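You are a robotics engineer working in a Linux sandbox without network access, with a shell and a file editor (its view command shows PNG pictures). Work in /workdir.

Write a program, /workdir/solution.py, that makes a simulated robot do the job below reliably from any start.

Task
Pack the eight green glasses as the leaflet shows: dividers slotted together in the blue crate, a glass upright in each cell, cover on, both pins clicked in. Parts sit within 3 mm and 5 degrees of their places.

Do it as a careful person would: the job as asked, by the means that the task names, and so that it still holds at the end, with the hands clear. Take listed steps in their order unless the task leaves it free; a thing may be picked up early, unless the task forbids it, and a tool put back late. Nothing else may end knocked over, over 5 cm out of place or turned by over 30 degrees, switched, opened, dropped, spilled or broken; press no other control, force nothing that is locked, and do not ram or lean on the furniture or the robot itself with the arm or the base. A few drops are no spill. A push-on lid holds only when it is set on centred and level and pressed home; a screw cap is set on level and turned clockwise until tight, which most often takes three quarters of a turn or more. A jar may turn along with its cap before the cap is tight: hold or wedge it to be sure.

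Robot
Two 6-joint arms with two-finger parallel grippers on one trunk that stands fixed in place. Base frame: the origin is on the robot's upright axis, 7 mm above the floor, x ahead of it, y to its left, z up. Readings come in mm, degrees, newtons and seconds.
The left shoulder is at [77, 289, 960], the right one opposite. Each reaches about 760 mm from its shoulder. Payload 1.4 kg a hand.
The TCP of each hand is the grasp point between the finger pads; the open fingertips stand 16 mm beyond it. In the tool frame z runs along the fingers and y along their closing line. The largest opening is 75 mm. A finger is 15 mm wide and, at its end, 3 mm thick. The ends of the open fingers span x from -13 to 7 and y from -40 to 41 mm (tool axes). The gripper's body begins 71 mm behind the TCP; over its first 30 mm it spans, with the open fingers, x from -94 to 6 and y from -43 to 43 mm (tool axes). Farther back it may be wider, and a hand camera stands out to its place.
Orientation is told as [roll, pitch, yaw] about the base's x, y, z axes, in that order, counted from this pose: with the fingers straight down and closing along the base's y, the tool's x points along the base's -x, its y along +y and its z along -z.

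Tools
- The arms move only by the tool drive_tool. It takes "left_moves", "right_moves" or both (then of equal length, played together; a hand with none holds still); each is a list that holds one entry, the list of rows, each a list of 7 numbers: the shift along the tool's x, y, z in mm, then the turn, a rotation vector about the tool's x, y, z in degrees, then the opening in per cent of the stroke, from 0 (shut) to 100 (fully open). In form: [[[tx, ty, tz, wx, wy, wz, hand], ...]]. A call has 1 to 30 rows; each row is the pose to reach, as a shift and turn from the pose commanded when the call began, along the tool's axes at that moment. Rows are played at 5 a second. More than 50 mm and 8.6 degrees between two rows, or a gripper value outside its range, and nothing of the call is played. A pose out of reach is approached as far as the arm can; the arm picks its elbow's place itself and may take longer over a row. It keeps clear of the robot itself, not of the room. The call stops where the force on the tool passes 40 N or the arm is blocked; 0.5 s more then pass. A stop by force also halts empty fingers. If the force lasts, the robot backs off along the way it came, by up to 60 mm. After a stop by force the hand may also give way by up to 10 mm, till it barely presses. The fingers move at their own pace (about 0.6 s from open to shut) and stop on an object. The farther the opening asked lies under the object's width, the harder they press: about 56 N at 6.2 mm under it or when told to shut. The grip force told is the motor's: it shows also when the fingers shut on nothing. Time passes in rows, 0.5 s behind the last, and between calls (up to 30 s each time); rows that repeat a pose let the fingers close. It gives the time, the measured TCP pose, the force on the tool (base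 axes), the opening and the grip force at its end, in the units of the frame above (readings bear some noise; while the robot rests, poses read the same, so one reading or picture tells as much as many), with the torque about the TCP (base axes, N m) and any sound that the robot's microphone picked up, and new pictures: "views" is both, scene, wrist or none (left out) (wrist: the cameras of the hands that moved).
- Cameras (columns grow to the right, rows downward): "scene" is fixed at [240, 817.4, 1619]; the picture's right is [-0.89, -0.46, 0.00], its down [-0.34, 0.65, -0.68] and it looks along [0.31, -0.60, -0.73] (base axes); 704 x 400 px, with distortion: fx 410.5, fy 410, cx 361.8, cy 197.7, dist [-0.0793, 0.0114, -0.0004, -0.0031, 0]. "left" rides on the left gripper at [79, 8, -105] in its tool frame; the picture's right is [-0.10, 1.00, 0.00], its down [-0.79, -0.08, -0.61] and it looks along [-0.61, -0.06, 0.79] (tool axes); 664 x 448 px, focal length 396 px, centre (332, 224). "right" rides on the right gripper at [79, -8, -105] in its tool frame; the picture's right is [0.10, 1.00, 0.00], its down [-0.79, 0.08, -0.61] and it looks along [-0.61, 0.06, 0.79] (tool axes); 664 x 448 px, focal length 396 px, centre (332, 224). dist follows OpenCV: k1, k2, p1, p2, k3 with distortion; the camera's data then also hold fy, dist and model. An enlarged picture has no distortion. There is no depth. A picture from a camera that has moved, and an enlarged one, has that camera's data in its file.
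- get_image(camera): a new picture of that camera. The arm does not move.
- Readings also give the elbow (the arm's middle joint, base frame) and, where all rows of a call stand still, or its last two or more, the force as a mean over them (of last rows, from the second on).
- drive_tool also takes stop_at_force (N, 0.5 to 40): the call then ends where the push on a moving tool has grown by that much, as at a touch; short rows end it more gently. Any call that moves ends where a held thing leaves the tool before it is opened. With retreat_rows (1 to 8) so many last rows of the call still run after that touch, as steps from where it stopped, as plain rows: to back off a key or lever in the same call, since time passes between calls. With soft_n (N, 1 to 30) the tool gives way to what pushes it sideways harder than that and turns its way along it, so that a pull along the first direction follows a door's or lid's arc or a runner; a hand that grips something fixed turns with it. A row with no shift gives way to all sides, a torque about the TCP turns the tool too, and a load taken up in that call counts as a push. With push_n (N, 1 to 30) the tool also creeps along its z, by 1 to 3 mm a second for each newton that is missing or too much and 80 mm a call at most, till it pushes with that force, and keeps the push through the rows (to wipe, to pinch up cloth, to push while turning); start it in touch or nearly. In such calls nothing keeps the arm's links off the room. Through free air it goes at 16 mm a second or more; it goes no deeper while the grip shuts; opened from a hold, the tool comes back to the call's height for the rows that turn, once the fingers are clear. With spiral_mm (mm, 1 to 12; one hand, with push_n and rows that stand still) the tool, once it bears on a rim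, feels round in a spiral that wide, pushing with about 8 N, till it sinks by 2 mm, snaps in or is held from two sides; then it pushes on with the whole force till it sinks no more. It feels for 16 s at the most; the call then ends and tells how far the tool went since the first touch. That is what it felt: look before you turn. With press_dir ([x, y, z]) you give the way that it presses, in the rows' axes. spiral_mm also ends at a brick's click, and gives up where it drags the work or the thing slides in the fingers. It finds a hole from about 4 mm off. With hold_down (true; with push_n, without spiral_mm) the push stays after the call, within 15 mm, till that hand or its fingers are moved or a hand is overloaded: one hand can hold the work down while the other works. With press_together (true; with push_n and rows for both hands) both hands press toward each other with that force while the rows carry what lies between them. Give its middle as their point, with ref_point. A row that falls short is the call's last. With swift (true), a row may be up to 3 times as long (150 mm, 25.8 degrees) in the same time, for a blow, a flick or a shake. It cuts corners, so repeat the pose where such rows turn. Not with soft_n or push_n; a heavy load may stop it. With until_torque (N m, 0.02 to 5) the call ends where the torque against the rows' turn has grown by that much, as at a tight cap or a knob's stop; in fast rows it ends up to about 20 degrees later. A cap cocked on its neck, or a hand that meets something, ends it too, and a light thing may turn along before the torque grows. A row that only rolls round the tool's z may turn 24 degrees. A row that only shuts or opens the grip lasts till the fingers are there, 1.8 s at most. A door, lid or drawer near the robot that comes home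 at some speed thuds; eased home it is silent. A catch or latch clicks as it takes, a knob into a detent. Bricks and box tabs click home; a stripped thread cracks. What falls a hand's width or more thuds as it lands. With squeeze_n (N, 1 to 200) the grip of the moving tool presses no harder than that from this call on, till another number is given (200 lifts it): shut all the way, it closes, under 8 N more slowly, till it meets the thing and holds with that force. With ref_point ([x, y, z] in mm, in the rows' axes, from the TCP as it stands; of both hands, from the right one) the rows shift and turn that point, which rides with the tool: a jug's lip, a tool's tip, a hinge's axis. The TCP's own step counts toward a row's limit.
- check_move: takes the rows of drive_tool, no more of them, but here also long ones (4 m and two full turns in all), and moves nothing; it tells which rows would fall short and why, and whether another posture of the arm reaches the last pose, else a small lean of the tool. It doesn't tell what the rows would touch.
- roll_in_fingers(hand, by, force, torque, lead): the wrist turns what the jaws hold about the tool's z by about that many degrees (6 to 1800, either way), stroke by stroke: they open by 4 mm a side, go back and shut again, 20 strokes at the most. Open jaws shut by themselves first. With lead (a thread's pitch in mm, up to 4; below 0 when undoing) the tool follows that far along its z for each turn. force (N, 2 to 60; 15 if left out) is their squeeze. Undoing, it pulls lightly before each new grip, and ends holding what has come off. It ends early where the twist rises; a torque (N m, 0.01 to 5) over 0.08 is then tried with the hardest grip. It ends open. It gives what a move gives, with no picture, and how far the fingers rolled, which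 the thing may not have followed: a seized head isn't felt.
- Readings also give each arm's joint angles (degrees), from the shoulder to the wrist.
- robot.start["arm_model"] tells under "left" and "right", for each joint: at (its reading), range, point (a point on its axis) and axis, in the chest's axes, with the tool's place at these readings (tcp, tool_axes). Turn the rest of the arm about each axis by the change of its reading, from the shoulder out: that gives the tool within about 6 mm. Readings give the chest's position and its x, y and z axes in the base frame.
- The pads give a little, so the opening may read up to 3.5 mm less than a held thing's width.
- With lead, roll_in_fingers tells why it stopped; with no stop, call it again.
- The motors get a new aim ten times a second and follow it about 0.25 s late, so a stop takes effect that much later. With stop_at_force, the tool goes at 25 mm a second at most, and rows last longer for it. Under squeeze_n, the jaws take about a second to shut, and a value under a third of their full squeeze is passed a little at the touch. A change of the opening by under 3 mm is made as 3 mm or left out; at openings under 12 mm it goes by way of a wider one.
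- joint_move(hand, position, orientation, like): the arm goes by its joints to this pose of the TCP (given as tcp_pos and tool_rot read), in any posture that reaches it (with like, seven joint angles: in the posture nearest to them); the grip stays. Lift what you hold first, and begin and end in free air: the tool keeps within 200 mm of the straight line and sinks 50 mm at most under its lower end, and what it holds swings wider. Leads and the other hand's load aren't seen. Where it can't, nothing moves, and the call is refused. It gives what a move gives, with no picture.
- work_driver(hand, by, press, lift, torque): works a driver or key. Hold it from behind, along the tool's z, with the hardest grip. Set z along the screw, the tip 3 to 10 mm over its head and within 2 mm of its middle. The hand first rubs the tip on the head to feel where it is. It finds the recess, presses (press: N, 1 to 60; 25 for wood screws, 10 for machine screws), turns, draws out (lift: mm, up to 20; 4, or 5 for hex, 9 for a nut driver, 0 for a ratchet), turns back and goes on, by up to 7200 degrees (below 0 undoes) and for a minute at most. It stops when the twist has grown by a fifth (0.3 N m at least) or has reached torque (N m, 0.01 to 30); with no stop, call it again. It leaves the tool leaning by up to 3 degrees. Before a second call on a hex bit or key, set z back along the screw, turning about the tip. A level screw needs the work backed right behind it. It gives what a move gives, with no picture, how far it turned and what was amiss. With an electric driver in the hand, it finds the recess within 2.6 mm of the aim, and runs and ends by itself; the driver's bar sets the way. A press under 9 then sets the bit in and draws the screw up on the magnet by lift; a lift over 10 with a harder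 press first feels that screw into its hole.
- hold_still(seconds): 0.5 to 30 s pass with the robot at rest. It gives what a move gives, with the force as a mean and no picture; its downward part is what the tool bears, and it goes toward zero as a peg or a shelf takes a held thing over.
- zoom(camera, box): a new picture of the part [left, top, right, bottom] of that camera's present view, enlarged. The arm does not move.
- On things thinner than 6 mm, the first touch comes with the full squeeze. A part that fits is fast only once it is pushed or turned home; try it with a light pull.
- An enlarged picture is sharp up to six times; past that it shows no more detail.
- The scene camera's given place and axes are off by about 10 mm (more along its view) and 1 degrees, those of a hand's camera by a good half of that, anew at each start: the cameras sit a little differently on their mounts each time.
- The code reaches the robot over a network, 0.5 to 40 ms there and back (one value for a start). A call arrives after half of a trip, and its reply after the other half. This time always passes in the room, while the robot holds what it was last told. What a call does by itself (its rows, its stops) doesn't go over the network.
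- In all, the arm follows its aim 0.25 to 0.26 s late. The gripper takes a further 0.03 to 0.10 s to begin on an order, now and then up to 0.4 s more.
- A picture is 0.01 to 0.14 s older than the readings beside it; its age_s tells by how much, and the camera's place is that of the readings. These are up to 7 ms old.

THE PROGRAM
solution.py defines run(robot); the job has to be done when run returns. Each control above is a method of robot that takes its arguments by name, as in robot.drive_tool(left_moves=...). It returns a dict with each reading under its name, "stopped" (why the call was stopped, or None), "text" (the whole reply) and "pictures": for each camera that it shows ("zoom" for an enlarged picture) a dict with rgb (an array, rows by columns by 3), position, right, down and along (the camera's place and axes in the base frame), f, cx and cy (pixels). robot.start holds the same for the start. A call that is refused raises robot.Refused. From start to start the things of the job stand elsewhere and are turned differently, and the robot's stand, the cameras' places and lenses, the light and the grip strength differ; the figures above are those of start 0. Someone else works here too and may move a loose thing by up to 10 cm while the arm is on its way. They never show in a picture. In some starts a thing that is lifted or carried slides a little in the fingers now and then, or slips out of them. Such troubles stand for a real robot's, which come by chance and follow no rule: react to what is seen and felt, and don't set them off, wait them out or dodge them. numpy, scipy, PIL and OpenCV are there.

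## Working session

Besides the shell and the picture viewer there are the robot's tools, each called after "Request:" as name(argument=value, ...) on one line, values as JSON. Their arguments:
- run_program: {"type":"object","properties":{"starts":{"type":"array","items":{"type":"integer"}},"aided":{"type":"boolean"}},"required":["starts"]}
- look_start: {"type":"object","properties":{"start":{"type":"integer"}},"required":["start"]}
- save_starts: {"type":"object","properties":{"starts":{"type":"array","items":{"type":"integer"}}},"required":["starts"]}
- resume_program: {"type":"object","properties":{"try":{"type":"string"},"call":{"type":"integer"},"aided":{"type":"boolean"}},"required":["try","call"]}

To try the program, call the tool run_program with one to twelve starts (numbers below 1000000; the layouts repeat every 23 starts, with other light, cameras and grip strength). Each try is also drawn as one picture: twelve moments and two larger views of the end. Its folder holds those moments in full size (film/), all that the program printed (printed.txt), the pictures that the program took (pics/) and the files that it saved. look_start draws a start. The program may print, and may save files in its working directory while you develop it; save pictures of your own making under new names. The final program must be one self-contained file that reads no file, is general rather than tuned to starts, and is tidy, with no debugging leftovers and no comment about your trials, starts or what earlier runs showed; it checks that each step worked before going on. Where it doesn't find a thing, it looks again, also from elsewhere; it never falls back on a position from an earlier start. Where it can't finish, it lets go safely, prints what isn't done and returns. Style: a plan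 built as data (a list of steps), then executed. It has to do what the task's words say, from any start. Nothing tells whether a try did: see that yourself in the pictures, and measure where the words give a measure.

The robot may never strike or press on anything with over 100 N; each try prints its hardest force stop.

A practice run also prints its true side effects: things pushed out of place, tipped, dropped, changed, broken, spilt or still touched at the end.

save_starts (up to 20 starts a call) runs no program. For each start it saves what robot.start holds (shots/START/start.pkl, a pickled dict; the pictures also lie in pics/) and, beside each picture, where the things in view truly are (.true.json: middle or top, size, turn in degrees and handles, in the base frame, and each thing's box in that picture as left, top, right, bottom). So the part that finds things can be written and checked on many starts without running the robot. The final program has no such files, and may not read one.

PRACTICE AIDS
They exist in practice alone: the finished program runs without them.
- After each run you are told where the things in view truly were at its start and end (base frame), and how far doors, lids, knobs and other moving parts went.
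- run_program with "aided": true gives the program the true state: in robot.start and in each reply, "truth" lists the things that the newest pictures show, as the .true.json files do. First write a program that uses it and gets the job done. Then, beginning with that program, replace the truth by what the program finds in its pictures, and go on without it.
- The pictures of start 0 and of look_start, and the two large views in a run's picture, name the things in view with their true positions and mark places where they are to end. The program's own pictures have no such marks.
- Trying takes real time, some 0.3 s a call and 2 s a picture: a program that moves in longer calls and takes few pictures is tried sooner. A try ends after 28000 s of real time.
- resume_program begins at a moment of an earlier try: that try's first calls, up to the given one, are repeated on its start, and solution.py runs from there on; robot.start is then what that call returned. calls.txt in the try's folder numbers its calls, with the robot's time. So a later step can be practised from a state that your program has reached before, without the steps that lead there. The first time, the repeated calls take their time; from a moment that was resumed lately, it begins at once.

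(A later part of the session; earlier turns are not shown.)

View /workdir/view/a.png

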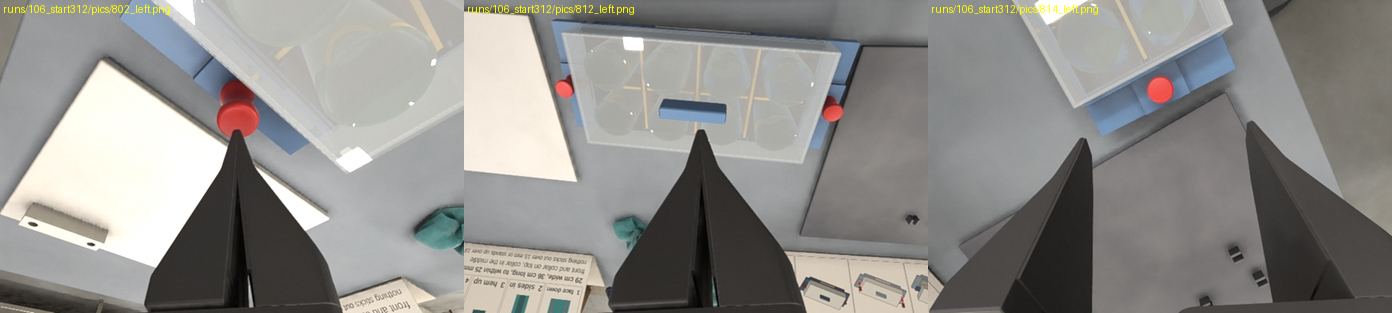

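```bash
cd /workdir && cmp solution.py /tmp/solution_106.py && echo same && wc -l solution.py && sed -n 1,80p solution.py && cat tools/judge.py
```

```text
same
2438 solution.py
"""Packs eight glasses: dividers into the crate, a glass into each cell, cover on, both pins in."""
import contextlib
import copy
import itertools
import math
from collections import namedtuple
from dataclasses import dataclass
from functools import lru_cache

import cv2
import numpy as np
from scipy import ndimage
from scipy.optimize import linear_sum_assignment
from scipy.spatial.transform import Rotation


# ---------------------------------------------------------------- geometry

UP = np.array([0.0, 0.0, 1.0])
FINGERS_DOWN = np.diag([-1.0, 1.0, -1.0])


def unit(v):
    v = np.asarray(v, float)
    return v / (np.linalg.norm(v, axis=-1, keepdims=True) + 1e-12)


def turn(vector):
    """Rotation matrix of a rotation vector in degrees."""
    return cv2.Rodrigues(np.radians(np.asarray(vector, float)))[0]


def pose(place=(0, 0, 0), axes=None):
    frame = np.eye(4)
    frame[:3, 3] = place
    if axes is not None:
        frame[:3, :3] = axes
    return frame


def shift(x=0.0, y=0.0, z=0.0):
    return pose((x, y, z))


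def spin(x=0.0, y=0.0, z=0.0):
    return pose(axes=turn((x, y, z)))


def inverse(frame):
    return pose(-frame[:3, :3].T @ frame[:3, 3], frame[:3, :3].T)


def apply(frame, points):
    return np.asarray(points, float) @ frame[:3, :3].T + frame[:3, 3]


def wrap(angle, period=360.0):
    return (angle + period / 2) % period - period / 2


def heading(frame):
    return math.degrees(math.atan2(frame[1, 0], frame[0, 0]))


def tilt(frame):
    return math.degrees(math.acos(np.clip(frame[2, 2], -1, 1)))


def levelled(frame):
    return pose(frame[:3, 3]) @ spin(z=heading(frame))


def facing(frame, other):
    """The frame, or its twin half a turn round, whichever points the other's way."""
    return frame if frame[:3, 0] @ other[:3, 0] >= 0 else frame * [-1, -1, 1, 1]


def axes_of(rpy):
    return Rotation.from_euler('xyz', rpy, degrees=True).as_matrix() @ FINGERS_DOWN

# stdin lines: start | crate x y z yaw | kind letter followed by x y z triples ...
import sys,numpy as np
SE={'L':[(0,0,1)],'S':[(x,0,1) for x in(-64,0,64)],'G':[(x,y,14.3) for x in(-96,-32,32,96) for y in(-30,30)],'C':[(0,0,45.5)],'P':[(-152.4,0,22.5),(152.4,0,22.5)]}
for l in sys.stdin:
    if not l.strip(): continue
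    p=l.split('|'); c=np.array(p[1].split(),float); items=[(q.split()[0],np.array(q.split()[1:],float).reshape(-1,3)) for q in p[2:]]
    def miss(yaw):
        a=np.radians(yaw); R=np.array([[np.cos(a),np.sin(a),0],[-np.sin(a),np.cos(a),0],[0,0,1]]); out={}
        for k,P in items:
            D=np.linalg.norm(((P-c[:3])@R.T)[:,None]-np.array(SE[k])[None],axis=2); assert len(set(D.argmin(1)))==len(P); out[k]=D.min(1)
        return out
    # the crate's turn is told in whole degrees: the pins fix the fraction
    yaw=min(c[3]+np.linspace(-.5,.5,21),key=lambda y:(miss(y).get('P',np.array([abs(y-c[3])]))**2).sum())
    print(p[0],' '.join('%s(%d) %.1f'%(k,len(v),v.max()) for k,v in miss(yaw).items()),' glasses',np.round(np.sort(miss(yaw)['G']),1))
```

Request:
run_program(starts=[323,324,325,326,327,328,329,331,332,333,334])

```text
start 323: the program ran to its end; ended at 1002 s after 751 calls; force stops 0; side effects: none; picture: runs/107_start323/film.png
truly, at the start (base frame, mm): blue glass crate middle [477.0, -85.0, 758.0], turned 0.0 degrees; long divider middle [543.0, 263.0, 763.0], turned -7.0 degrees; short divider middle [622.0, 296.0, 763.0], turned -7.0 degrees; short divider middle [473.0, 313.0, 763.0], turned -7.0 degrees; short divider middle [553.0, 346.0, 763.0], turned -7.0 degrees; green dessert glass middle [560.0, -362.0, 776.0], turned -97.0 degrees; green dessert glass middle [584.0, -269.0, 768.0], turned 145.0 degrees; green dessert glass middle [536.0, -539.0, 776.0], turned 131.0 degrees; green dessert glass middle [461.0, -257.0, 768.0], turned 115.0 degrees; green dessert glass middle [482.0, -379.0, 776.0], turned -119.0 degrees; green dessert glass middle [451.0, -517.0, 776.0], turned -2.0 degrees; green dessert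 glass middle [401.0, -343.0, 776.0], turned -97.0 degrees; green dessert glass middle [392.0, -423.0, 776.0], turned -97.0 degrees; clear crate cover middle [517.0, 118.0, 775.0], turned 5.0 degrees; red locking pin middle [316.0, -344.0, 746.0], turned 169.0 degrees; glass board middle [457.0, -430.0, 747.0], turned -97.0 degrees
truly, at the end (base frame, mm): blue glass crate middle [419.0, -141.0, 758.0], turned 49.0 degrees; long divider middle [419.0, -141.0, 759.0], turned 48.0 degrees; short divider middle [462.0, -93.0, 759.0], turned -41.0 degrees; green dessert glass middle [462.0, -138.0, 772.0], turned -94.0 degrees; green dessert glass middle [507.0, -89.0, 772.0], turned 142.0 degrees; green dessert glass middle [461.0, -49.0, 772.0], turned 157.0 degrees; green dessert glass middle [379.0, -233.0, 772.0], turned 33.0 degrees; green dessert glass middle [334.0, -193.0, 772.0], turned -110.0 degrees; green dessert glass middle [418.0, -98.0, 772.0], turned 24.0 degrees; green dessert glass middle [422.0, -185.0, 772.0], turned -89.0 degrees; green dessert glass middle [376.0, -146.0, 772.0], turned 20.0 degrees; clear crate cover middle [420.0, -141.0, 803.0], turned 49.0 degrees; red locking pin middle [318.0, -256.0, 781.0], turned -102.0 degrees; red locking pin middle [520.0, -28.0, 781.0], turned -91.0 degrees; glass board middle [457.0, -430.0, 747.0], turned -97.0 degrees

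start 324: the program ran to its end; ended at 952 s after 693 calls; force stops 0; side effects: none; picture: runs/107_start324/film.png
truly, at the start (base frame, mm): blue glass crate middle [444.0, 17.0, 765.0], turned 1.0 degrees; long divider middle [444.0, 423.0, 770.0], turned 7.0 degrees; short divider middle [514.0, 473.0, 770.0], turned 7.0 degrees; short divider middle [365.0, 456.0, 770.0], turned 7.0 degrees; short divider middle [435.0, 507.0, 770.0], turned 7.0 degrees; green dessert glass middle [516.0, -111.0, 775.0], turned -133.0 degrees; green dessert glass middle [584.0, -268.0, 783.0], turned -84.0 degrees; green dessert glass middle [629.0, -361.0, 783.0], turned 2.0 degrees; green dessert glass middle [501.0, -216.0, 783.0], turned -134.0 degrees; green dessert glass middle [517.0, -315.0, 783.0], turned 140.0 degrees; green dessert glass middle [343.0, -309.0, 780.0], turned -1.0 degrees; green dessert glass middle [386.0, -186.0, 783.0], turned 122.0 degrees; green dessert glass middle [425.0, -285.0, 783.0], turned -84.0 degrees; clear crate cover middle [455.0, 328.0, 783.0], turned 7.0 degrees; red locking pin middle [522.0, -380.0, 760.0], turned 12.0 degrees; divider board middle [448.0, 393.0, 752.0], turned -83.0 degrees
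truly, at the end (base frame, mm): blue glass crate middle [361.0, 40.0, 765.0], turned -83.0 degrees; long divider middle [361.0, 40.0, 766.0], turned -83.0 degrees; short divider middle [361.0, 40.0, 766.0], turned 7.0 degrees; short divider middle [369.0, -24.0, 766.0], turned 7.0 degrees; short divider middle [354.0, 104.0, 766.0], turned 7.0 degrees; green dessert glass middle [388.0, 75.0, 779.0], turned -110.0 degrees; green dessert glass middle [320.0, 130.0, 779.0], turned -44.0 degrees; green dessert glass middle [379.0, 138.0, 779.0], turned 58.0 degrees; green dessert glass middle [328.0, 69.0, 779.0], turned -93.0 degrees; green dessert glass middle [395.0, 12.0, 779.0], turned -175.0 degrees; green dessert glass middle [343.0, -58.0, 779.0], turned -28.0 degrees; green dessert glass middle [403.0, -50.0, 779.0], turned 70.0 degrees; green dessert glass middle [336.0, 4.0, 779.0], turned -34.0 degrees; clear crate cover middle [362.0, 40.0, 811.0], turned -83.0 degrees; red locking pin middle [379.0, -112.0, 787.0], turned -74.0 degrees; red locking pin middle [343.0, 191.0, 787.0], turned 104.0 degrees

start 325: the program ran to its end; ended at 291 s after 169 calls; force stops 0; side effects: none; picture: runs/107_start325/film.png
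truly, at the start (base frame, mm): blue glass crate middle [387.0, 21.0, 766.0], turned 82.0 degrees; long divider middle [383.0, 392.0, 771.0], turned 7.0 degrees; short divider middle [453.0, 442.0, 771.0], turned 7.0 degrees; short divider middle [304.0, 425.0, 771.0], turned 7.0 degrees; short divider middle [374.0, 475.0, 771.0], turned 7.0 degrees; green dessert glass middle [551.0, -202.0, 784.0], turned -85.0 degrees; green dessert glass middle [576.0, -269.0, 784.0], turned 175.0 degrees; green dessert glass middle [619.0, -353.0, 781.0], turned -62.0 degrees; green dessert glass middle [471.0, -209.0, 784.0], turned -85.0 degrees; green dessert glass middle [477.0, -288.0, 784.0], turned -85.0 degrees; green dessert glass middle [484.0, -368.0, 784.0], turned -85.0 degrees; green dessert glass middle [391.0, -215.0, 784.0], turned -85.0 degrees; green dessert glass middle [358.0, -302.0, 784.0], turned -29.0 degrees; clear crate cover middle [394.0, 296.0, 784.0], turned 7.0 degrees; red locking pin middle [550.0, -349.0, 761.0], turned 12.0 degrees; red locking pin middle [348.0, -406.0, 761.0], turned -136.0 degrees
truly, at the end (base frame, mm): blue glass crate middle [387.0, 21.0, 766.0], turned 82.0 degrees; long divider middle [390.0, 294.0, 794.0], turned 6.0 degrees; short divider middle [452.0, 447.0, 771.0], turned 7.0 degrees; short divider middle [303.0, 431.0, 771.0], turned 7.0 degrees; short divider middle [373.0, 481.0, 771.0], turned 7.0 degrees; green dessert glass middle [551.0, -202.0, 784.0], turned -85.0 degrees; green dessert glass middle [576.0, -269.0, 784.0], turned 175.0 degrees; green dessert glass middle [619.0, -353.0, 781.0], turned -62.0 degrees; green dessert glass middle [471.0, -209.0, 784.0], turned -85.0 degrees; green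 dessert glass middle [477.0, -288.0, 784.0], turned -85.0 degrees; green dessert glass middle [484.0, -368.0, 784.0], turned -85.0 degrees; green dessert glass middle [391.0, -215.0, 784.0], turned -85.0 degrees; green dessert glass middle [358.0, -302.0, 784.0], turned -29.0 degrees; clear crate cover middle [389.0, 324.0, 784.0], turned 7.0 degrees; red locking pin middle [550.0, -349.0, 761.0], turned 12.0 degrees; red locking pin middle [348.0, -406.0, 761.0], turned -136.0 degrees
the fingers missed the long divider
zero-size array to reduction operation minimum which has no identity
zero-size array to reduction operation minimum which has no identity
zero-size array to reduction operation minimum which has no identity
zero-size array to reduction operation minimum which has no identity
zero-size array to reduction operation minimum which has no identity
zero-size array to reduction operation minimum which has no identity
Not done: slot the long divider into the crate; slot the short dividers onto it; stand a glass in each cell; put the cover on; click both pins in

start 326: the program ran to its end; ended at 1220 s after 896 calls; force stops 0; side effects: none; picture: runs/107_start326/film.png
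truly, at the start (base frame, mm): blue glass crate middle [397.0, 205.0, 767.0], turned 55.0 degrees; long divider middle [308.0, 545.0, 772.0], turned 14.0 degrees; short divider middle [370.0, 605.0, 772.0], turned 14.0 degrees; short divider middle [225.0, 568.0, 772.0], turned 14.0 degrees; short divider middle [287.0, 627.0, 772.0], turned 14.0 degrees; green dessert glass middle [562.0, -17.0, 785.0], turned -76.0 degrees; green dessert glass middle [582.0, -95.0, 785.0], turned -76.0 degrees; green dessert glass middle [632.0, -188.0, 785.0], turned 104.0 degrees; green dessert glass middle [482.0, 15.0, 782.0], turned -3.0 degrees; green dessert glass middle [504.0, -115.0, 785.0], turned -76.0 degrees; green dessert glass middle [524.0, -192.0, 785.0], turned -76.0 degrees; green dessert glass middle [327.0, -90.0, 781.0], turned -179.0 degrees; green dessert glass middle [385.0, -152.0, 785.0], turned -79.0 degrees; clear crate cover middle [332.0, 452.0, 784.0], turned 14.0 degrees; red locking pin middle [466.0, -207.0, 774.0], turned -76.0 degrees; red locking pin middle [405.0, -69.0, 761.0], turned 91.0 degrees
truly, at the end (base frame, mm): blue glass crate middle [397.0, 205.0, 767.0], turned 55.0 degrees; long divider middle [396.0, 205.0, 768.0], turned 55.0 degrees; short divider middle [433.0, 258.0, 768.0], turned -35.0 degrees; short divider middle [397.0, 206.0, 768.0], turned -35.0 degrees; short divider middle [360.0, 153.0, 768.0], turned -35.0 degrees; green dessert glass middle [475.0, 267.0, 781.0], turned -31.0 degrees; green dessert glass middle [355.0, 196.0, 781.0], turned -8.0 degrees; green dessert glass middle [402.0, 162.0, 781.0], turned -171.0 degrees; green dessert glass middle [391.0, 248.0, 781.0], turned 8.0 degrees; green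 dessert glass middle [366.0, 109.0, 781.0], turned -93.0 degrees; green dessert glass middle [317.0, 144.0, 781.0], turned 12.0 degrees; green dessert glass middle [427.0, 302.0, 781.0], turned -23.0 degrees; green dessert glass middle [438.0, 216.0, 781.0], turned -22.0 degrees; clear crate cover middle [396.0, 205.0, 812.0], turned 55.0 degrees; red locking pin middle [310.0, 80.0, 789.0], turned -34.0 degrees; red locking pin middle [484.0, 330.0, 789.0], turned 73.0 degrees
the left arm was stopped: stopped in row 6 (left hand): the held thing left the tool; the commanded pose is now the measured one
the glass is not where it was

start 327: the program ran to its end; ended at 888 s after 647 calls; force stops 1, the hardest at 40 N; side effects: none; picture: runs/107_start327/film.png
truly, at the start (base frame, mm): blue glass crate middle [432.0, -42.0, 769.0], turned -179.0 degrees; long divider middle [445.0, 365.0, 774.0], turned -4.0 degrees; short divider middle [523.0, 402.0, 774.0], turned -4.0 degrees; short divider middle [373.0, 411.0, 774.0], turned -4.0 degrees; short divider middle [450.0, 448.0, 774.0], turned -4.0 degrees; green dessert glass middle [511.0, -257.0, 787.0], turned -92.0 degrees; green dessert glass middle [523.0, -323.0, 787.0], turned -93.0 degrees; green dessert glass middle [530.0, -423.0, 787.0], turned -69.0 degrees; green dessert glass middle [521.0, -182.0, 779.0], turned -33.0 degrees; green dessert glass middle [380.0, -335.0, 787.0], turned -144.0 degrees; green dessert glass middle [426.0, -414.0, 787.0], turned -92.0 degrees; green dessert glass middle [329.0, -223.0, 787.0], turned 68.0 degrees; green dessert glass middle [264.0, -332.0, 784.0], turned 174.0 degrees; clear crate cover middle [439.0, 269.0, 786.0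], turned -4.0 degrees; red locking pin middle [366.0, -412.0, 776.0], turned -92.0 degrees; red locking pin middle [306.0, -410.0, 776.0], turned -92.0 degrees
truly, at the end (base frame, mm): blue glass crate middle [372.0, -11.0, 769.0], turned 113.0 degrees; long divider middle [372.0, -11.0, 770.0], turned -68.0 degrees; short divider middle [372.0, -11.0, 770.0], turned 22.0 degrees; short divider middle [348.0, 48.0, 770.0], turned 22.0 degrees; short divider middle [396.0, -71.0, 770.0], turned 22.0 degrees; green dessert glass middle [333.0, 8.0, 783.0], turned -36.0 degrees; green dessert glass middle [364.0, 88.0, 783.0], turned -30.0 degrees; green dessert glass middle [413.0, -30.0, 783.0], turned 7.0 degrees; green dessert glass middle [388.0, 30.0, 783.0], turned 16.0 degrees; green dessert glass middle [308.0, 66.0, 783.0], turned -77.0 degrees; green dessert glass middle [437.0, -89.0, 783.0], turned -97.0 degrees; green dessert glass middle [382.0, -111.0, 783.0], turned 36.0 degrees; green dessert glass middle [358.0, -52.0, 783.0], turned -91.0 degrees; clear crate cover middle [373.0, -11.0, 814.0], turned -68.0 degrees; red locking pin middle [314.0, 130.0, 791.0], turned 25.0 degrees; red locking pin middle [431.0, -152.0, 791.0], turned -117.0 degrees

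start 328: the program ran to its end; ended at 1097 s after 819 calls; force stops 0; side effects: none; picture: runs/107_start328/film.png
truly, at the start (base frame, mm): blue glass crate middle [488.0, 59.0, 769.0], turned 176.0 degrees; long divider middle [562.0, 354.0, 774.0], turned -9.0 degrees; short divider middle [643.0, 384.0, 774.0], turned -9.0 degrees; short divider middle [494.0, 407.0, 774.0], turned -9.0 degrees; short divider middle [575.0, 437.0, 774.0], turned -9.0 degrees; green dessert glass middle [513.0, -258.0, 787.0], turned -103.0 degrees; green dessert glass middle [495.0, -336.0, 787.0], turned -103.0 degrees; green dessert glass middle [529.0, -424.0, 784.0], turned -90.0 degrees; green dessert glass middle [459.0, -181.0, 782.0], turned 174.0 degrees; green dessert glass middle [417.0, -319.0, 787.0], turned -103.0 degrees; green dessert glass middle [407.0, -409.0, 787.0], turned -80.0 degrees; green dessert glass middle [374.0, -203.0, 787.0], turned -100.0 degrees; green dessert glass middle [271.0, -225.0, 784.0], turned -52.0 degrees; clear crate cover middle [547.0, 259.0, 786.0], turned -9.0 degrees; red locking pin middle [343.0, -284.0, 763.0], turned -40.0 degrees; glass board middle [403.0, -315.0, 758.0], turned -103.0 degrees
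truly, at the end (base frame, mm): blue glass crate middle [366.0, 13.0, 769.0], turned 84.0 degrees; long divider middle [366.0, 12.0, 770.0], turned -96.0 degrees; short divider middle [373.0, 76.0, 770.0], turned -6.0 degrees; short divider middle [359.0, -51.0, 770.0], turned -6.0 degrees; short divider middle [366.0, 13.0, 770.0], turned -6.0 degrees; green dessert glass middle [393.0, -23.0, 783.0], turned -72.0 degrees; green dessert glass middle [346.0, 109.0, 783.0], turned -59.0 degrees; green dessert glass middle [407.0, 104.0, 783.0], turned -44.0 degrees; green dessert glass middle [340.0, 47.0, 783.0], turned 150.0 degrees; green dessert glass middle [333.0, -16.0, 783.0], turned -67.0 degrees; green dessert glass middle [400.0, 40.0, 783.0], turned -33.0 degrees; green dessert glass middle [327.0, -80.0, 783.0], turned -85.0 degrees; green dessert glass middle [387.0, -87.0, 783.0], turned -76.0 degrees; clear crate cover middle [366.0, 13.0, 814.0], turned -96.0 degrees; red locking pin middle [350.0, -139.0, 791.0], turned -142.0 degrees; red locking pin middle [382.0, 164.0, 791.0], turned 93.0 degrees

start 329: the program ran to its end; ended at 956 s after 709 calls; force stops 0; side effects: none; picture: runs/107_start329/film.png
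truly, at the start (base frame, mm): blue glass crate middle [469.0, 109.0, 768.0], turned 6.0 degrees; long divider middle [420.0, 432.0, 773.0], turned 5.0 degrees; short divider middle [491.0, 481.0, 773.0], turned 5.0 degrees; short divider middle [342.0, 467.0, 773.0], turned 5.0 degrees; short divider middle [413.0, 516.0, 773.0], turned 5.0 degrees; green dessert glass middle [569.0, -84.0, 778.0], turned 140.0 degrees; green dessert glass middle [595.0, -243.0, 786.0], turned -78.0 degrees; green dessert glass middle [650.0, -317.0, 786.0], turned 155.0 degrees; green dessert glass middle [451.0, -81.0, 778.0], turned 82.0 degrees; green dessert glass middle [524.0, -229.0, 786.0], turned 13.0 degrees; green dessert glass middle [508.0, -336.0, 786.0], turned 175.0 degrees; green dessert glass middle [422.0, -197.0, 786.0], turned -78.0 degrees; green dessert glass middle [439.0, -275.0, 786.0], turned -78.0 degrees; clear crate cover middle [429.0, 337.0, 785.0], turned 5.0 degrees; red locking pin middle [363.0, -235.0, 762.0], turned 115.0 degrees; red locking pin middle [444.0, -325.0, 762.0], turned 17.0 degrees
truly, at the end (base frame, mm): blue glass crate middle [343.0, 71.0, 768.0], turned -90.0 degrees; long divider middle [343.0, 71.0, 769.0], turned -90.0 degrees; short divider middle [343.0, 135.0, 769.0], turned 0.0 degrees; short divider middle [343.0, 7.0, 769.0], turned -1.0 degrees; short divider middle [343.0, 71.0, 769.0], turned 0.0 degrees; green dessert glass middle [314.0, 168.0, 782.0], turned 169.0 degrees; green dessert glass middle [373.0, 102.0, 782.0], turned -49.0 degrees; green dessert glass middle [374.0, 168.0, 782.0], turned -165.0 degrees; green dessert glass middle [313.0, 103.0, 782.0], turned 95.0 degrees; green dessert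 glass middle [313.0, 39.0, 782.0], turned 45.0 degrees; green dessert glass middle [373.0, 39.0, 782.0], turned -138.0 degrees; green dessert glass middle [373.0, -25.0, 782.0], turned -132.0 degrees; green dessert glass middle [315.0, -24.0, 782.0], turned -40.0 degrees; clear crate cover middle [343.0, 71.0, 813.0], turned -90.0 degrees; red locking pin middle [344.0, 224.0, 790.0], turned 98.0 degrees; red locking pin middle [342.0, -81.0, 790.0], turned -69.0 degrees

start 331: the program ran to its end; ended at 1034 s after 762 calls; force stops 1, the hardest at 40 N; side effects: none; picture: runs/107_start331/film.png
truly, at the start (base frame, mm): blue glass crate middle [417.0, -93.0, 773.0], turned -143.0 degrees; long divider middle [504.0, 255.0, 778.0], turned -14.0 degrees; short divider middle [587.0, 278.0, 778.0], turned -14.0 degrees; short divider middle [441.0, 314.0, 778.0], turned -14.0 degrees; short divider middle [524.0, 337.0, 778.0], turned -14.0 degrees; green dessert glass middle [480.0, -365.0, 791.0], turned -106.0 degrees; green dessert glass middle [458.0, -442.0, 791.0], turned -106.0 degrees; green dessert glass middle [436.0, -519.0, 791.0], turned -106.0 degrees; green dessert glass middle [352.0, -334.0, 791.0], turned -34.0 degrees; green dessert glass middle [381.0, -420.0, 791.0], turned -106.0 degrees; green dessert glass middle [376.0, -490.0, 791.0], turned -103.0 degrees; green dessert glass middle [234.0, -397.0, 791.0], turned 160.0 degrees; green dessert glass middle [298.0, -444.0, 791.0], turned -179.0 degrees; clear crate cover middle [481.0, 162.0, 790.0], turned -14.0 degrees; red locking pin middle [155.0, -497.0, 759.0], turned -154.0 degrees; red locking pin middle [285.0, -320.0, 767.0], turned 0.0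 degrees
truly, at the end (base frame, mm): blue glass crate middle [404.0, -85.0, 773.0], turned -102.0 degrees; long divider middle [404.0, -85.0, 774.0], turned -102.0 degrees; short divider middle [391.0, -148.0, 774.0], turned -12.0 degrees; short divider middle [418.0, -23.0, 774.0], turned -12.0 degrees; short divider middle [404.0, -85.0, 774.0], turned -12.0 degrees; green dessert glass middle [454.0, 2.0, 787.0], turned -66.0 degrees; green dessert glass middle [396.0, 15.0, 787.0], turned -73.0 degrees; green dessert glass middle [440.0, -60.0, 787.0], turned -62.0 degrees; green dessert glass middle [428.0, -123.0, 787.0], turned 1.0 degrees; green dessert glass middle [382.0, -47.0, 787.0], turned -60.0 degrees; green dessert glass middle [414.0, -186.0, 787.0], turned -117.0 degrees; green dessert glass middle [355.0, -172.0, 787.0], turned 179.0 degrees; green dessert glass middle [368.0, -110.0, 787.0], turned -130.0 degrees; clear crate cover middle [404.0, -86.0, 818.0], turned -102.0 degrees; red locking pin middle [371.0, -234.0, 795.0], turned -122.0 degrees; red locking pin middle [437.0, 64.0, 795.0], turned 58.0 degrees

start 332: the program ran to its end; ended at 969 s after 723 calls; force stops 0; side effects: none; picture: runs/107_start332/film.png
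truly, at the start (base frame, mm): blue glass crate middle [426.0, 0.0, 760.0], turned 93.0 degrees; long divider middle [392.0, 373.0, 765.0], turned 5.0 degrees; short divider middle [463.0, 422.0, 765.0], turned 5.0 degrees; short divider middle [313.0, 408.0, 765.0], turned 5.0 degrees; short divider middle [384.0, 457.0, 765.0], turned 5.0 degrees; green dessert glass middle [598.0, -220.0, 778.0], turned -45.0 degrees; green dessert glass middle [584.0, -299.0, 778.0], turned -82.0 degrees; green dessert glass middle [603.0, -384.0, 778.0], turned 93.0 degrees; green dessert glass middle [494.0, -230.0, 778.0], turned -82.0 degrees; green dessert glass middle [504.0, -309.0, 778.0], turned -82.0 degrees; green dessert glass middle [527.0, -410.0, 778.0], turned 51.0 degrees; green dessert glass middle [425.0, -287.0, 778.0], turned 10.0 degrees; green dessert glass middle [341.0, -315.0, 775.0], turned -136.0 degrees; clear crate cover middle [401.0, 277.0, 777.0], turned 5.0 degrees; red locking pin middle [456.0, -397.0, 767.0], turned -82.0 degrees; red locking pin middle [432.0, -344.0, 754.0], turned -63.0 degrees
truly, at the end (base frame, mm): blue glass crate middle [426.0, 1.0, 760.0], turned 93.0 degrees; long divider middle [426.0, 1.0, 761.0], turned -87.0 degrees; short divider middle [429.0, -63.0, 761.0], turned 3.0 degrees; short divider middle [423.0, 65.0, 761.0], turned 2.0 degrees; short divider middle [426.0, 0.0, 761.0], turned 3.0 degrees; green dessert glass middle [451.0, 97.0, 774.0], turned -7.0 degrees; green dessert glass middle [391.0, 94.0, 774.0], turned -39.0 degrees; green dessert glass middle [454.0, 35.0, 774.0], turned 147.0 degrees; green dessert glass middle [458.0, -31.0, 774.0], turned -53.0 degrees; green dessert glass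 middle [395.0, 31.0, 774.0], turned -32.0 degrees; green dessert glass middle [460.0, -94.0, 774.0], turned 107.0 degrees; green dessert glass middle [398.0, -33.0, 774.0], turned 51.0 degrees; green dessert glass middle [401.0, -97.0, 774.0], turned 169.0 degrees; clear crate cover middle [426.0, 1.0, 805.0], turned -87.0 degrees; red locking pin middle [418.0, 153.0, 782.0], turned 129.0 degrees; red locking pin middle [433.0, -152.0, 782.0], turned -96.0 degrees

start 333: the program ran to its end; ended at 1046 s after 762 calls; force stops 0; side effects: none; picture: runs/107_start333/film.png
truly, at the start (base frame, mm): blue glass crate middle [513.0, 107.0, 755.0], turned 171.0 degrees; long divider middle [441.0, 444.0, 760.0], turned 16.0 degrees; short divider middle [501.0, 505.0, 760.0], turned 16.0 degrees; short divider middle [357.0, 463.0, 760.0], turned 16.0 degrees; short divider middle [418.0, 524.0, 760.0], turned 16.0 degrees; green dessert glass middle [597.0, -62.0, 765.0], turned -62.0 degrees; green dessert glass middle [683.0, -255.0, 773.0], turned -80.0 degrees; green dessert glass middle [727.0, -116.0, 769.0], turned -147.0 degrees; green dessert glass middle [594.0, -143.0, 773.0], turned -78.0 degrees; green dessert glass middle [611.0, -221.0, 773.0], turned -78.0 degrees; green dessert glass middle [457.0, -275.0, 771.0], turned 90.0 degrees; green dessert glass middle [456.0, -166.0, 773.0], turned 14.0 degrees; green dessert glass middle [532.0, -238.0, 773.0], turned -78.0 degrees; clear crate cover middle [468.0, 352.0, 772.0], turned 16.0 degrees; red locking pin middle [514.0, -143.0, 749.0], turned -23.0 degrees; red locking pin middle [469.0, -363.0, 741.0], turned -146.0 degrees
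truly, at the end (base frame, mm): blue glass crate middle [427.0, 59.0, 755.0], turned 102.0 degrees; long divider middle [427.0, 59.0, 756.0], turned -78.0 degrees; short divider middle [414.0, 122.0, 756.0], turned 12.0 degrees; short divider middle [427.0, 60.0, 756.0], turned 12.0 degrees; short divider middle [440.0, -3.0, 756.0], turned 12.0 degrees; green dessert glass middle [377.0, 148.0, 769.0], turned -25.0 degrees; green dessert glass middle [451.0, 97.0, 769.0], turned -60.0 degrees; green dessert glass middle [437.0, 160.0, 769.0], turned -119.0 degrees; green dessert glass middle [464.0, 35.0, 769.0], turned -39.0 degrees; green dessert glass middle [392.0, 84.0, 769.0], turned -41.0 degrees; green dessert glass middle [418.0, -41.0, 769.0], turned 46.0 degrees; green dessert glass middle [405.0, 22.0, 769.0], turned 42.0 degrees; green dessert glass middle [476.0, -29.0, 769.0], turned -32.0 degrees; clear crate cover middle [427.0, 59.0, 800.0], turned -78.0 degrees; red locking pin middle [459.0, -90.0, 777.0], turned -87.0 degrees; red locking pin middle [395.0, 208.0, 777.0], turned 169.0 degrees

start 334: the program ran to its end; ended at 1471 s after 1022 calls; force stops 1, the hardest at 40 N; side effects: none; picture: runs/107_start334/film.png
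truly, at the start (base frame, mm): blue glass crate middle [491.0, 45.0, 764.0], turned -96.0 degrees; long divider middle [516.0, 406.0, 769.0], turned -5.0 degrees; short divider middle [595.0, 441.0, 769.0], turned -5.0 degrees; short divider middle [445.0, 455.0, 769.0], turned -5.0 degrees; short divider middle [524.0, 490.0, 769.0], turned -5.0 degrees; green dessert glass middle [529.0, -191.0, 782.0], turned -40.0 degrees; green dessert glass middle [501.0, -287.0, 782.0], turned -97.0 degrees; green dessert glass middle [512.0, -366.0, 782.0], turned 43.0 degrees; green dessert glass middle [431.0, -197.0, 782.0], turned -97.0 degrees; green dessert glass middle [422.0, -277.0, 782.0], turned -97.0 degrees; green dessert glass middle [412.0, -356.0, 782.0], turned -97.0 degrees; green dessert glass middle [322.0, -149.0, 782.0], turned 35.0 degrees; green dessert glass middle [323.0, -286.0, 782.0], turned -62.0 degrees; clear crate cover middle [507.0, 311.0, 782.0], turned -5.0 degrees; red locking pin middle [352.0, -349.0, 771.0], turned -97.0 degrees; red locking pin middle [264.0, -354.0, 759.0], turned -115.0 degrees
truly, at the end (base frame, mm): blue glass crate middle [490.0, 45.0, 764.0], turned -96.0 degrees; long divider middle [490.0, 45.0, 765.0], turned -96.0 degrees; short divider middle [483.0, -19.0, 765.0], turned -6.0 degrees; short divider middle [497.0, 108.0, 765.0], turned -6.0 degrees; short divider middle [490.0, 45.0, 765.0], turned -6.0 degrees; green dessert glass middle [471.0, 144.0, 778.0], turned -18.0 degrees; green dessert glass middle [515.0, 9.0, 778.0], turned -64.0 degrees; green dessert glass middle [523.0, 74.0, 778.0], turned 81.0 degrees; green dessert glass middle [463.0, 80.0, 778.0], turned -85.0 degrees; green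 dessert glass middle [509.0, -54.0, 778.0], turned -68.0 degrees; green dessert glass middle [456.0, 15.0, 778.0], turned -57.0 degrees; green dessert glass middle [532.0, 136.0, 778.0], turned 52.0 degrees; green dessert glass middle [449.0, -48.0, 778.0], turned -53.0 degrees; clear crate cover middle [490.0, 44.0, 810.0], turned -96.0 degrees; red locking pin middle [506.0, 196.0, 787.0], turned 59.0 degrees; red locking pin middle [473.0, -107.0, 787.0], turned -82.0 degrees
the right arm was stopped: stopped in row 2 (right hand): the force on the tool passed its limit at 40 N (the readings are from after the stop); the commanded pose is now the measured one
the pin does not show in its seat
the pin is not where it was
the pin is not between the fingers
```

```bash
cd /workdir && python3 tools/judge.py <<'E'
323|419 -141 758 49|L 419 -141 759|S 462 -93 759|G 462 -138 772 507 -89 772 461 -49 772 379 -233 772 334 -193 772 418 -98 772 422 -185 772 376 -146 772|C 420 -141 803|P 318 -256 781 520 -28 781
324|361 40 765 -83|L 361 40 766|S 361 40 766 369 -24 766 354 104 766|G 388 75 779 320 130 779 379 138 779 328 69 779 395 12 779 343 -58 779 403 -50 779 336 4 779|C 362 40 811|P 379 -112 787 343 191 787
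326|397 205 767 55|L 396 205 768|S 433 258 768 397 206 768 360 153 768|G 475 267 781 355 196 781 402 162 781 391 248 781 366 109 781 317 144 781 427 302 781 438 216 781|C 396 205 812|P 310 80 789 484 330 789
327|372 -11 769 113|L 372 -11 770|S 372 -11 770 348 48 770 396 -71 770|G 333 8 783 364 88 783 413 -30 783 388 30 783 308 66 783 437 -89 783 382 -111 783 358 -52 783|C 373 -11 814|P 314 130 791 431 -152 791
328|366 13 769 84|L 366 12 770|S 373 76 770 359 -51 770 366 13 770|G 393 -23 783 346 109 783 407 104 783 340 47 783 333 -16 783 400 40 783 327 -80 783 387 -87 783|C 366 13 814|P 350 -139 791 382 164 791
329|343 71 768 -90|L 343 71 769|S 343 135 769 343 7 769 343 71 769|G 314 168 782 373 102 782 374 168 782 313 103 782 313 39 782 373 39 782 373 -25 782 315 -24 782|C 343 71 813|P 344 224 790 342 -81 790
331|404 -85 773 -102|L 404 -85 774|S 391 -148 774 418 -23 774 404 -85 774|G 454 2 787 396 15 787 440 -60 787 428 -123 787 382 -47 787 414 -186 787 355 -172 787 368 -110 787|C 404 -86 818|P 371 -234 795 437 64 795
332|426 1 760 93|L 426 1 761|S 429 -63 761 423 65 761 426 0 761|G 451 97 774 391 94 774 454 35 774 458 -31 774 395 31 774 460 -94 774 398 -33 774 401 -97 774|C 426 1 805|P 418 153 782 433 -152 782
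333|427 59 755 102|L 427 59 756|S 414 122 756 427 60 756 440 -3 756|G 377 148 769 451 97 769 437 160 769 464 35 769 392 84 769 418 -41 769 405 22 769 476 -29 769|C 427 59 800|P 459 -90 777 395 208 777
334|490 45 764 -96|L 490 45 765|S 483 -19 765 497 108 765 490 45 765|G 471 144 778 515 9 778 523 74 778 463 80 778 509 -54 778 456 15 778 532 136 778 449 -48 778|C 490 44 810|P 506 196 787 473 -107 787
E
cat runs/107_start325/printed.txt; sed -n 1,200p runs/107_start325/calls.txt | cut -c1-220; ls runs/107_start325/pics | grep png | tr '\n' ' '; ls src; wc -l src/*
```

```text
323 L(1) 0.0 S(1) 0.6 G(8) 1.9 C(1) 1.1 P(2) 1.2  glasses [0.9 0.9 1.1 1.2 1.2 1.3 1.8 1.9]
324 L(1) 0.0 S(3) 0.7 G(8) 2.0 C(1) 1.1 P(2) 0.8  glasses [0.6 1.  1.  1.  1.1 1.2 1.8 2. ]
326 L(1) 1.0 S(3) 1.0 G(8) 2.7 C(1) 1.1 P(2) 0.5  glasses [0.6 0.8 0.9 1.  1.1 1.4 1.5 2.7]
327 L(1) 0.0 S(3) 1.0 G(8) 1.6 C(1) 1.1 P(2) 0.8  glasses [0.6 0.6 1.  1.  1.4 1.4 1.5 1.6]
328 L(1) 1.0 S(3) 0.7 G(8) 2.7 C(1) 0.5 P(2) 0.7  glasses [0.5 1.1 1.2 1.2 1.7 1.9 1.9 2.7]
329 L(1) 0.0 S(3) 0.4 G(8) 2.8 C(1) 0.5 P(2) 0.8  glasses [0.4 0.4 0.4 0.8 0.9 0.9 1.3 2.8]
331 L(1) 0.0 S(3) 1.0 G(8) 1.7 C(1) 1.1 P(2) 0.5  glasses [0.4 0.4 0.4 0.5 0.6 1.1 1.7 1.7]
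332 L(1) 0.0 S(3) 1.0 G(8) 1.6 C(1) 0.5 P(2) 1.0  glasses [0.8 0.8 0.8 0.8 0.9 1.4 1.5 1.6]
333 L(1) 0.0 S(3) 1.0 G(8) 1.6 C(1) 0.5 P(2) 0.5  glasses [0.4 0.7 0.9 1.1 1.2 1.4 1.5 1.6]
334 L(1) 0.0 S(3) 0.6 G(8) 2.2 C(1) 1.1 P(2) 0.9  glasses [0.6 0.6 0.6 0.7 1.2 1.6 1.7 2.2]
the fingers missed the long divider
zero-size array to reduction operation minimum which has no identity
zero-size array to reduction operation minimum which has no identity
zero-size array to reduction operation minimum which has no identity
zero-size array to reduction operation minimum which has no identity
zero-size array to reduction operation minimum which has no identity
zero-size array to reduction operation minimum which has no identity
Not done: slot the long divider into the crate; slot the short dividers onto it; stand a glass in each cell; put the cover on; click both pins in
1 0.8 s joint_move
2 3.9 s drive_tool
3 4.7 s joint_move
4 7.8 s drive_tool
5 11.4 s drive_tool
6 11.4 s get_image
7 11.6 s get_image
8 18.3 s drive_tool
9 19.4 s drive_tool
10 19.4 s get_image
11 21.9 s drive_tool
12 21.9 s get_image
13 24.1 s drive_tool
14 24.2 s get_image
15 26.2 s drive_tool
16 26.3 s get_image
17 31.5 s drive_tool
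18 31.6 s get_image
19 33.8 s drive_tool
20 33.9 s get_image
21 36.7 s drive_tool
22 36.8 s get_image
23 39.7 s drive_tool
24 39.7 s get_image
25 44.6 s drive_tool
26 44.7 s get_image
27 49.2 s drive_tool
28 52.7 s drive_tool
29 52.8 s get_image
30 53.0 s get_image
31 59.6 s drive_tool
32 61.3 s drive_tool
33 61.4 s get_image
34 64.1 s drive_tool
35 64.2 s get_image
36 66.2 s drive_tool
37 66.2 s get_image
38 68.5 s drive_tool
39 68.5 s get_image
40 70.4 s drive_tool
41 70.4 s get_image
42 76.3 s drive_tool
43 76.3 s get_image
44 78.4 s drive_tool
45 78.4 s get_image
46 81.3 s drive_tool
47 81.3 s get_image
48 84.0 s drive_tool
49 84.1 s get_image
50 88.8 s drive_tool
51 95.3 s drive_tool
52 96.7 s drive_tool
53 96.7 s get_image
54 98.8 s drive_tool
55 100.4 s drive_tool
56 100.4 s get_image
57 102.4 s drive_tool
58 102.4 s get_image
59 104.8 s drive_tool
60 104.8 s get_image
61 107.2 s drive_tool
62 107.2 s get_image
63 109.2 s drive_tool
64 109.2 s get_image
65 111.2 s drive_tool
66 111.2 s get_image
67 116.8 s drive_tool
68 118.9 s drive_tool
69 123.7 s drive_tool
70 123.7 s get_image
71 125.9 s drive_tool
72 125.9 s get_image
73 128.1 s drive_tool
74 128.1 s get_image
75 130.3 s drive_tool
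76 130.3 s get_image
77 133.1 s drive_tool
78 133.1 s get_image
79 135.1 s drive_tool
80 135.2 s get_image
81 144.1 s drive_tool
82 146.9 s drive_tool
83 146.9 s get_image
84 150.3 s drive_tool
85 150.4 s get_image
86 152.3 s drive_tool
87 153.6 s drive_tool
88 155.4 s drive_tool
89 155.4 s get_image
90 157.0 s drive_tool
91 158.9 s drive_tool
92 159.0 s get_image
93 163.2 s drive_tool
94 163.2 s get_image
95 164.3 s drive_tool
96 165.5 s drive_tool
97 166.6 s drive_tool
98 166.6 s get_image
99 167.5 s drive_tool
100 167.5 s get_image
101 169.3 s drive_tool
102 171.0 s drive_tool
103 172.6 s drive_tool
104 174.5 s drive_tool
105 176.3 s drive_tool
106 178.2 s drive_tool
107 180.0 s drive_tool
108 181.3 s drive_tool
109 182.3 s drive_tool
110 182.3 s get_image
111 183.4 s drive_tool
112 184.6 s drive_tool
113 185.9 s drive_tool
114 186.0 s get_image
115 186.8 s drive_tool
116 187.5 s drive_tool
117 187.6 s get_image
118 189.1 s drive_tool
119 190.7 s drive_tool
120 192.2 s drive_tool
121 194.0 s drive_tool
122 195.7 s drive_tool
123 197.7 s drive_tool
124 199.4 s drive_tool
125 200.8 s drive_tool
126 202.3 s drive_tool
127 206.5 s drive_tool
128 209.1 s drive_tool
129 211.4 s drive_tool
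130 213.8 s drive_tool
131 216.1 s drive_tool
132 218.7 s drive_tool
133 221.2 s drive_tool
134 223.8 s drive_tool
135 227.9 s drive_tool
136 228.9 s drive_tool
137 231.8 s drive_tool
138 231.9 s get_image
139 234.7 s drive_tool
140 237.6 s drive_tool
141 240.6 s drive_tool
142 243.5 s drive_tool
143 246.5 s drive_tool
144 249.5 s drive_tool
145 252.5 s drive_tool
146 253.6 s drive_tool
147 254.8 s drive_tool
148 256.9 s drive_tool
149 261.2 s drive_tool
150 261.2 s get_image
151 263.2 s drive_tool
152 263.2 s get_image
153 265.6 s drive_tool
154 265.6 s get_image
155 267.8 s drive_tool
156 267.8 s get_image
157 270.0 s drive_tool
158 270.0 s get_image
159 272.4 s drive_tool
160 272.4 s get_image
161 275.3 s drive_tool
162 275.3 s get_image
163 277.2 s drive_tool
164 278.6 s drive_tool
165 280.1 s drive_tool
166 281.6 s drive_tool
167 283.1 s drive_tool
168 289.9 s drive_tool
169 290.9 s drive_tool
000_left.png 000_right.png 000_scene.png 007_left.png 008_left.png 012_left.png 014_left.png 017_left.png 019_left.png 022_left.png 024_left.png 027_left.png 029_left.png 032_left.png 036_right.png 037_right.png 041_right.png 043_right.png 046_right.png 048_right.png 050_right.png 053_right.png 055_right.png 058_right.png 060_right.png 066_left.png 070_left.png 072_left.png 074_left.png 077_left.png 079_left.png 081_left.png 087_right.png 089_right.png 091_right.png 094_right.png 096_right.png 098_right.png 102_left.png 104_left.png 109_left.png 112_left.png 115_left.png 119_left.png 121_left.png 133_left.png 137_left.png 140_left.png 165_left.png 179_left.png 181_left.png 183_left.png 185_left.png 187_left.png 189_left.png 192_left.png _head.py
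a_kin.py
b_shapes.py
b_things.py
c_vision.py
d_arm.py
e_find.py
f_bench.py
g_choose.py
h_scene.py
i_hands.py
j_run.py
    14 src/_head.py
   130 src/a_kin.py
   296 src/b_shapes.py
   168 src/b_things.py
   177 src/c_vision.py
   253 src/d_arm.py
   241 src/e_find.py
   264 src/f_bench.py
   211 src/g_choose.py
   248 src/h_scene.py
   382 src/i_hands.py
    42 src/j_run.py
  2426 total
```

View /workdir/runs/107_start325/film.png

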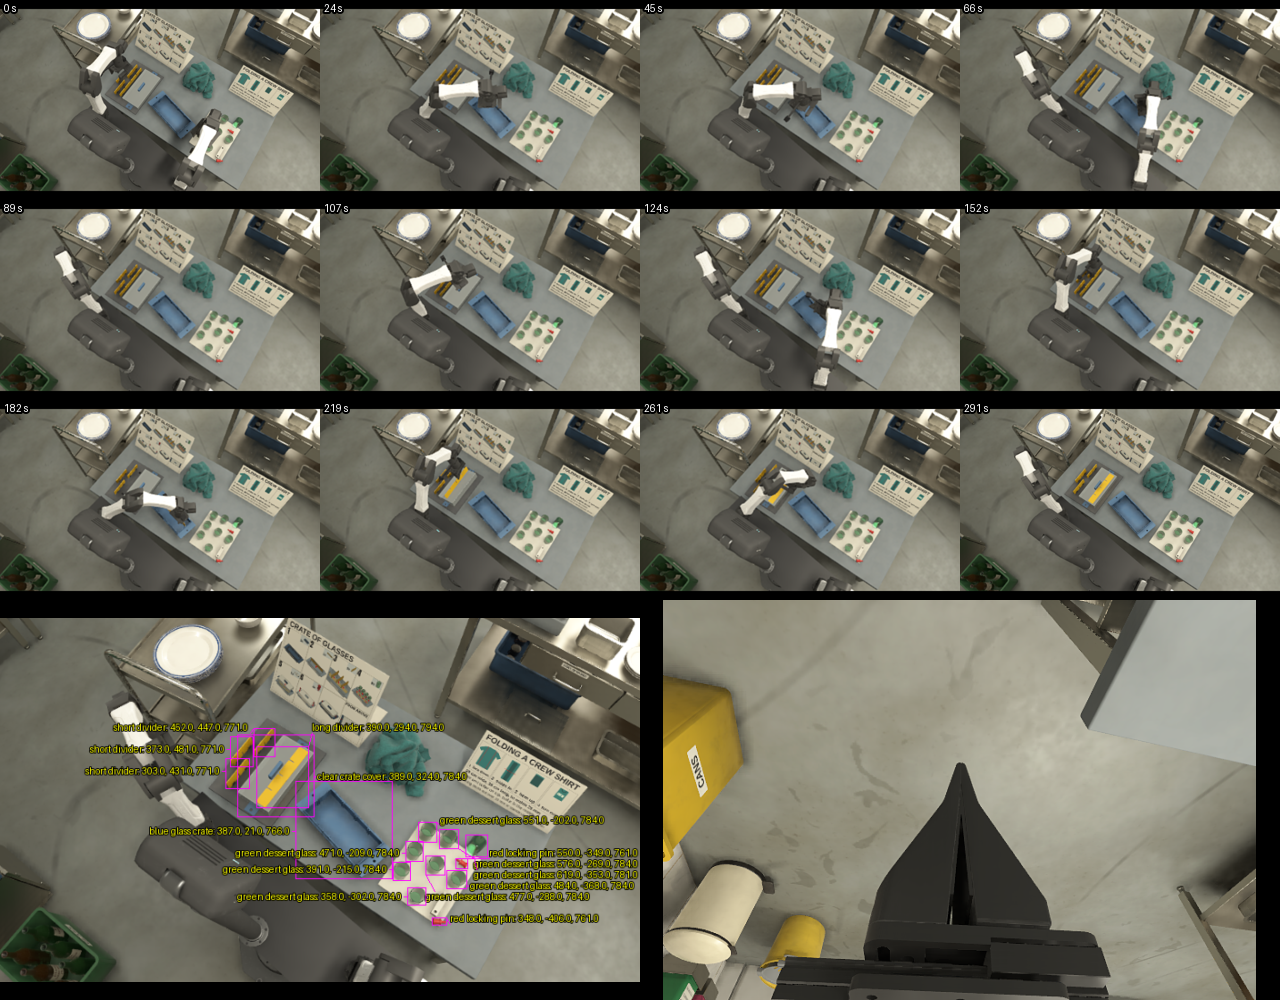

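```bash
cd /workdir && cat tools/mont.py | head -30; python3 - <<'E'
import cv2,numpy as np
n=['066','102','104','109','112','115','119','121','133','137','140','165']
ims=[cv2.putText(cv2.resize(cv2.imread(f'runs/107_start325/pics/{k}_left.png'),(498,336)),k,(5,20),0,.7,(0,0,255),2) for k in n]
cv2.imwrite('view/m325.png',np.vstack([np.hstack(ims[i:i+3]) for i in range(0,12,3)]))
E
```

```text
import sys
from PIL import Image, ImageDraw
def mont(files,out,cols=2,scale=1.0,label=True):
    ims=[Image.open(f).convert('RGB') if isinstance(f,str) else f for f in files]
    ims=[i.resize((int(i.width*scale),int(i.height*scale)),Image.LANCZOS) for i in ims]
    w=max(i.width for i in ims);h=max(i.height for i in ims)
    rows=(len(ims)+cols-1)//cols
    M=Image.new('RGB',(w*cols,h*rows))
    for k,i in enumerate(ims):
        if label and isinstance(files[k],str):
            ImageDraw.Draw(i).text((3,3),files[k][-40:],fill=(255,255,0))
        M.paste(i,((k%cols)*w,(k//cols)*h))
    M.save(out)
if __name__=='__main__':
    mont(sys.argv[4:],sys.argv[1],int(sys.argv[2]),float(sys.argv[3]))
```

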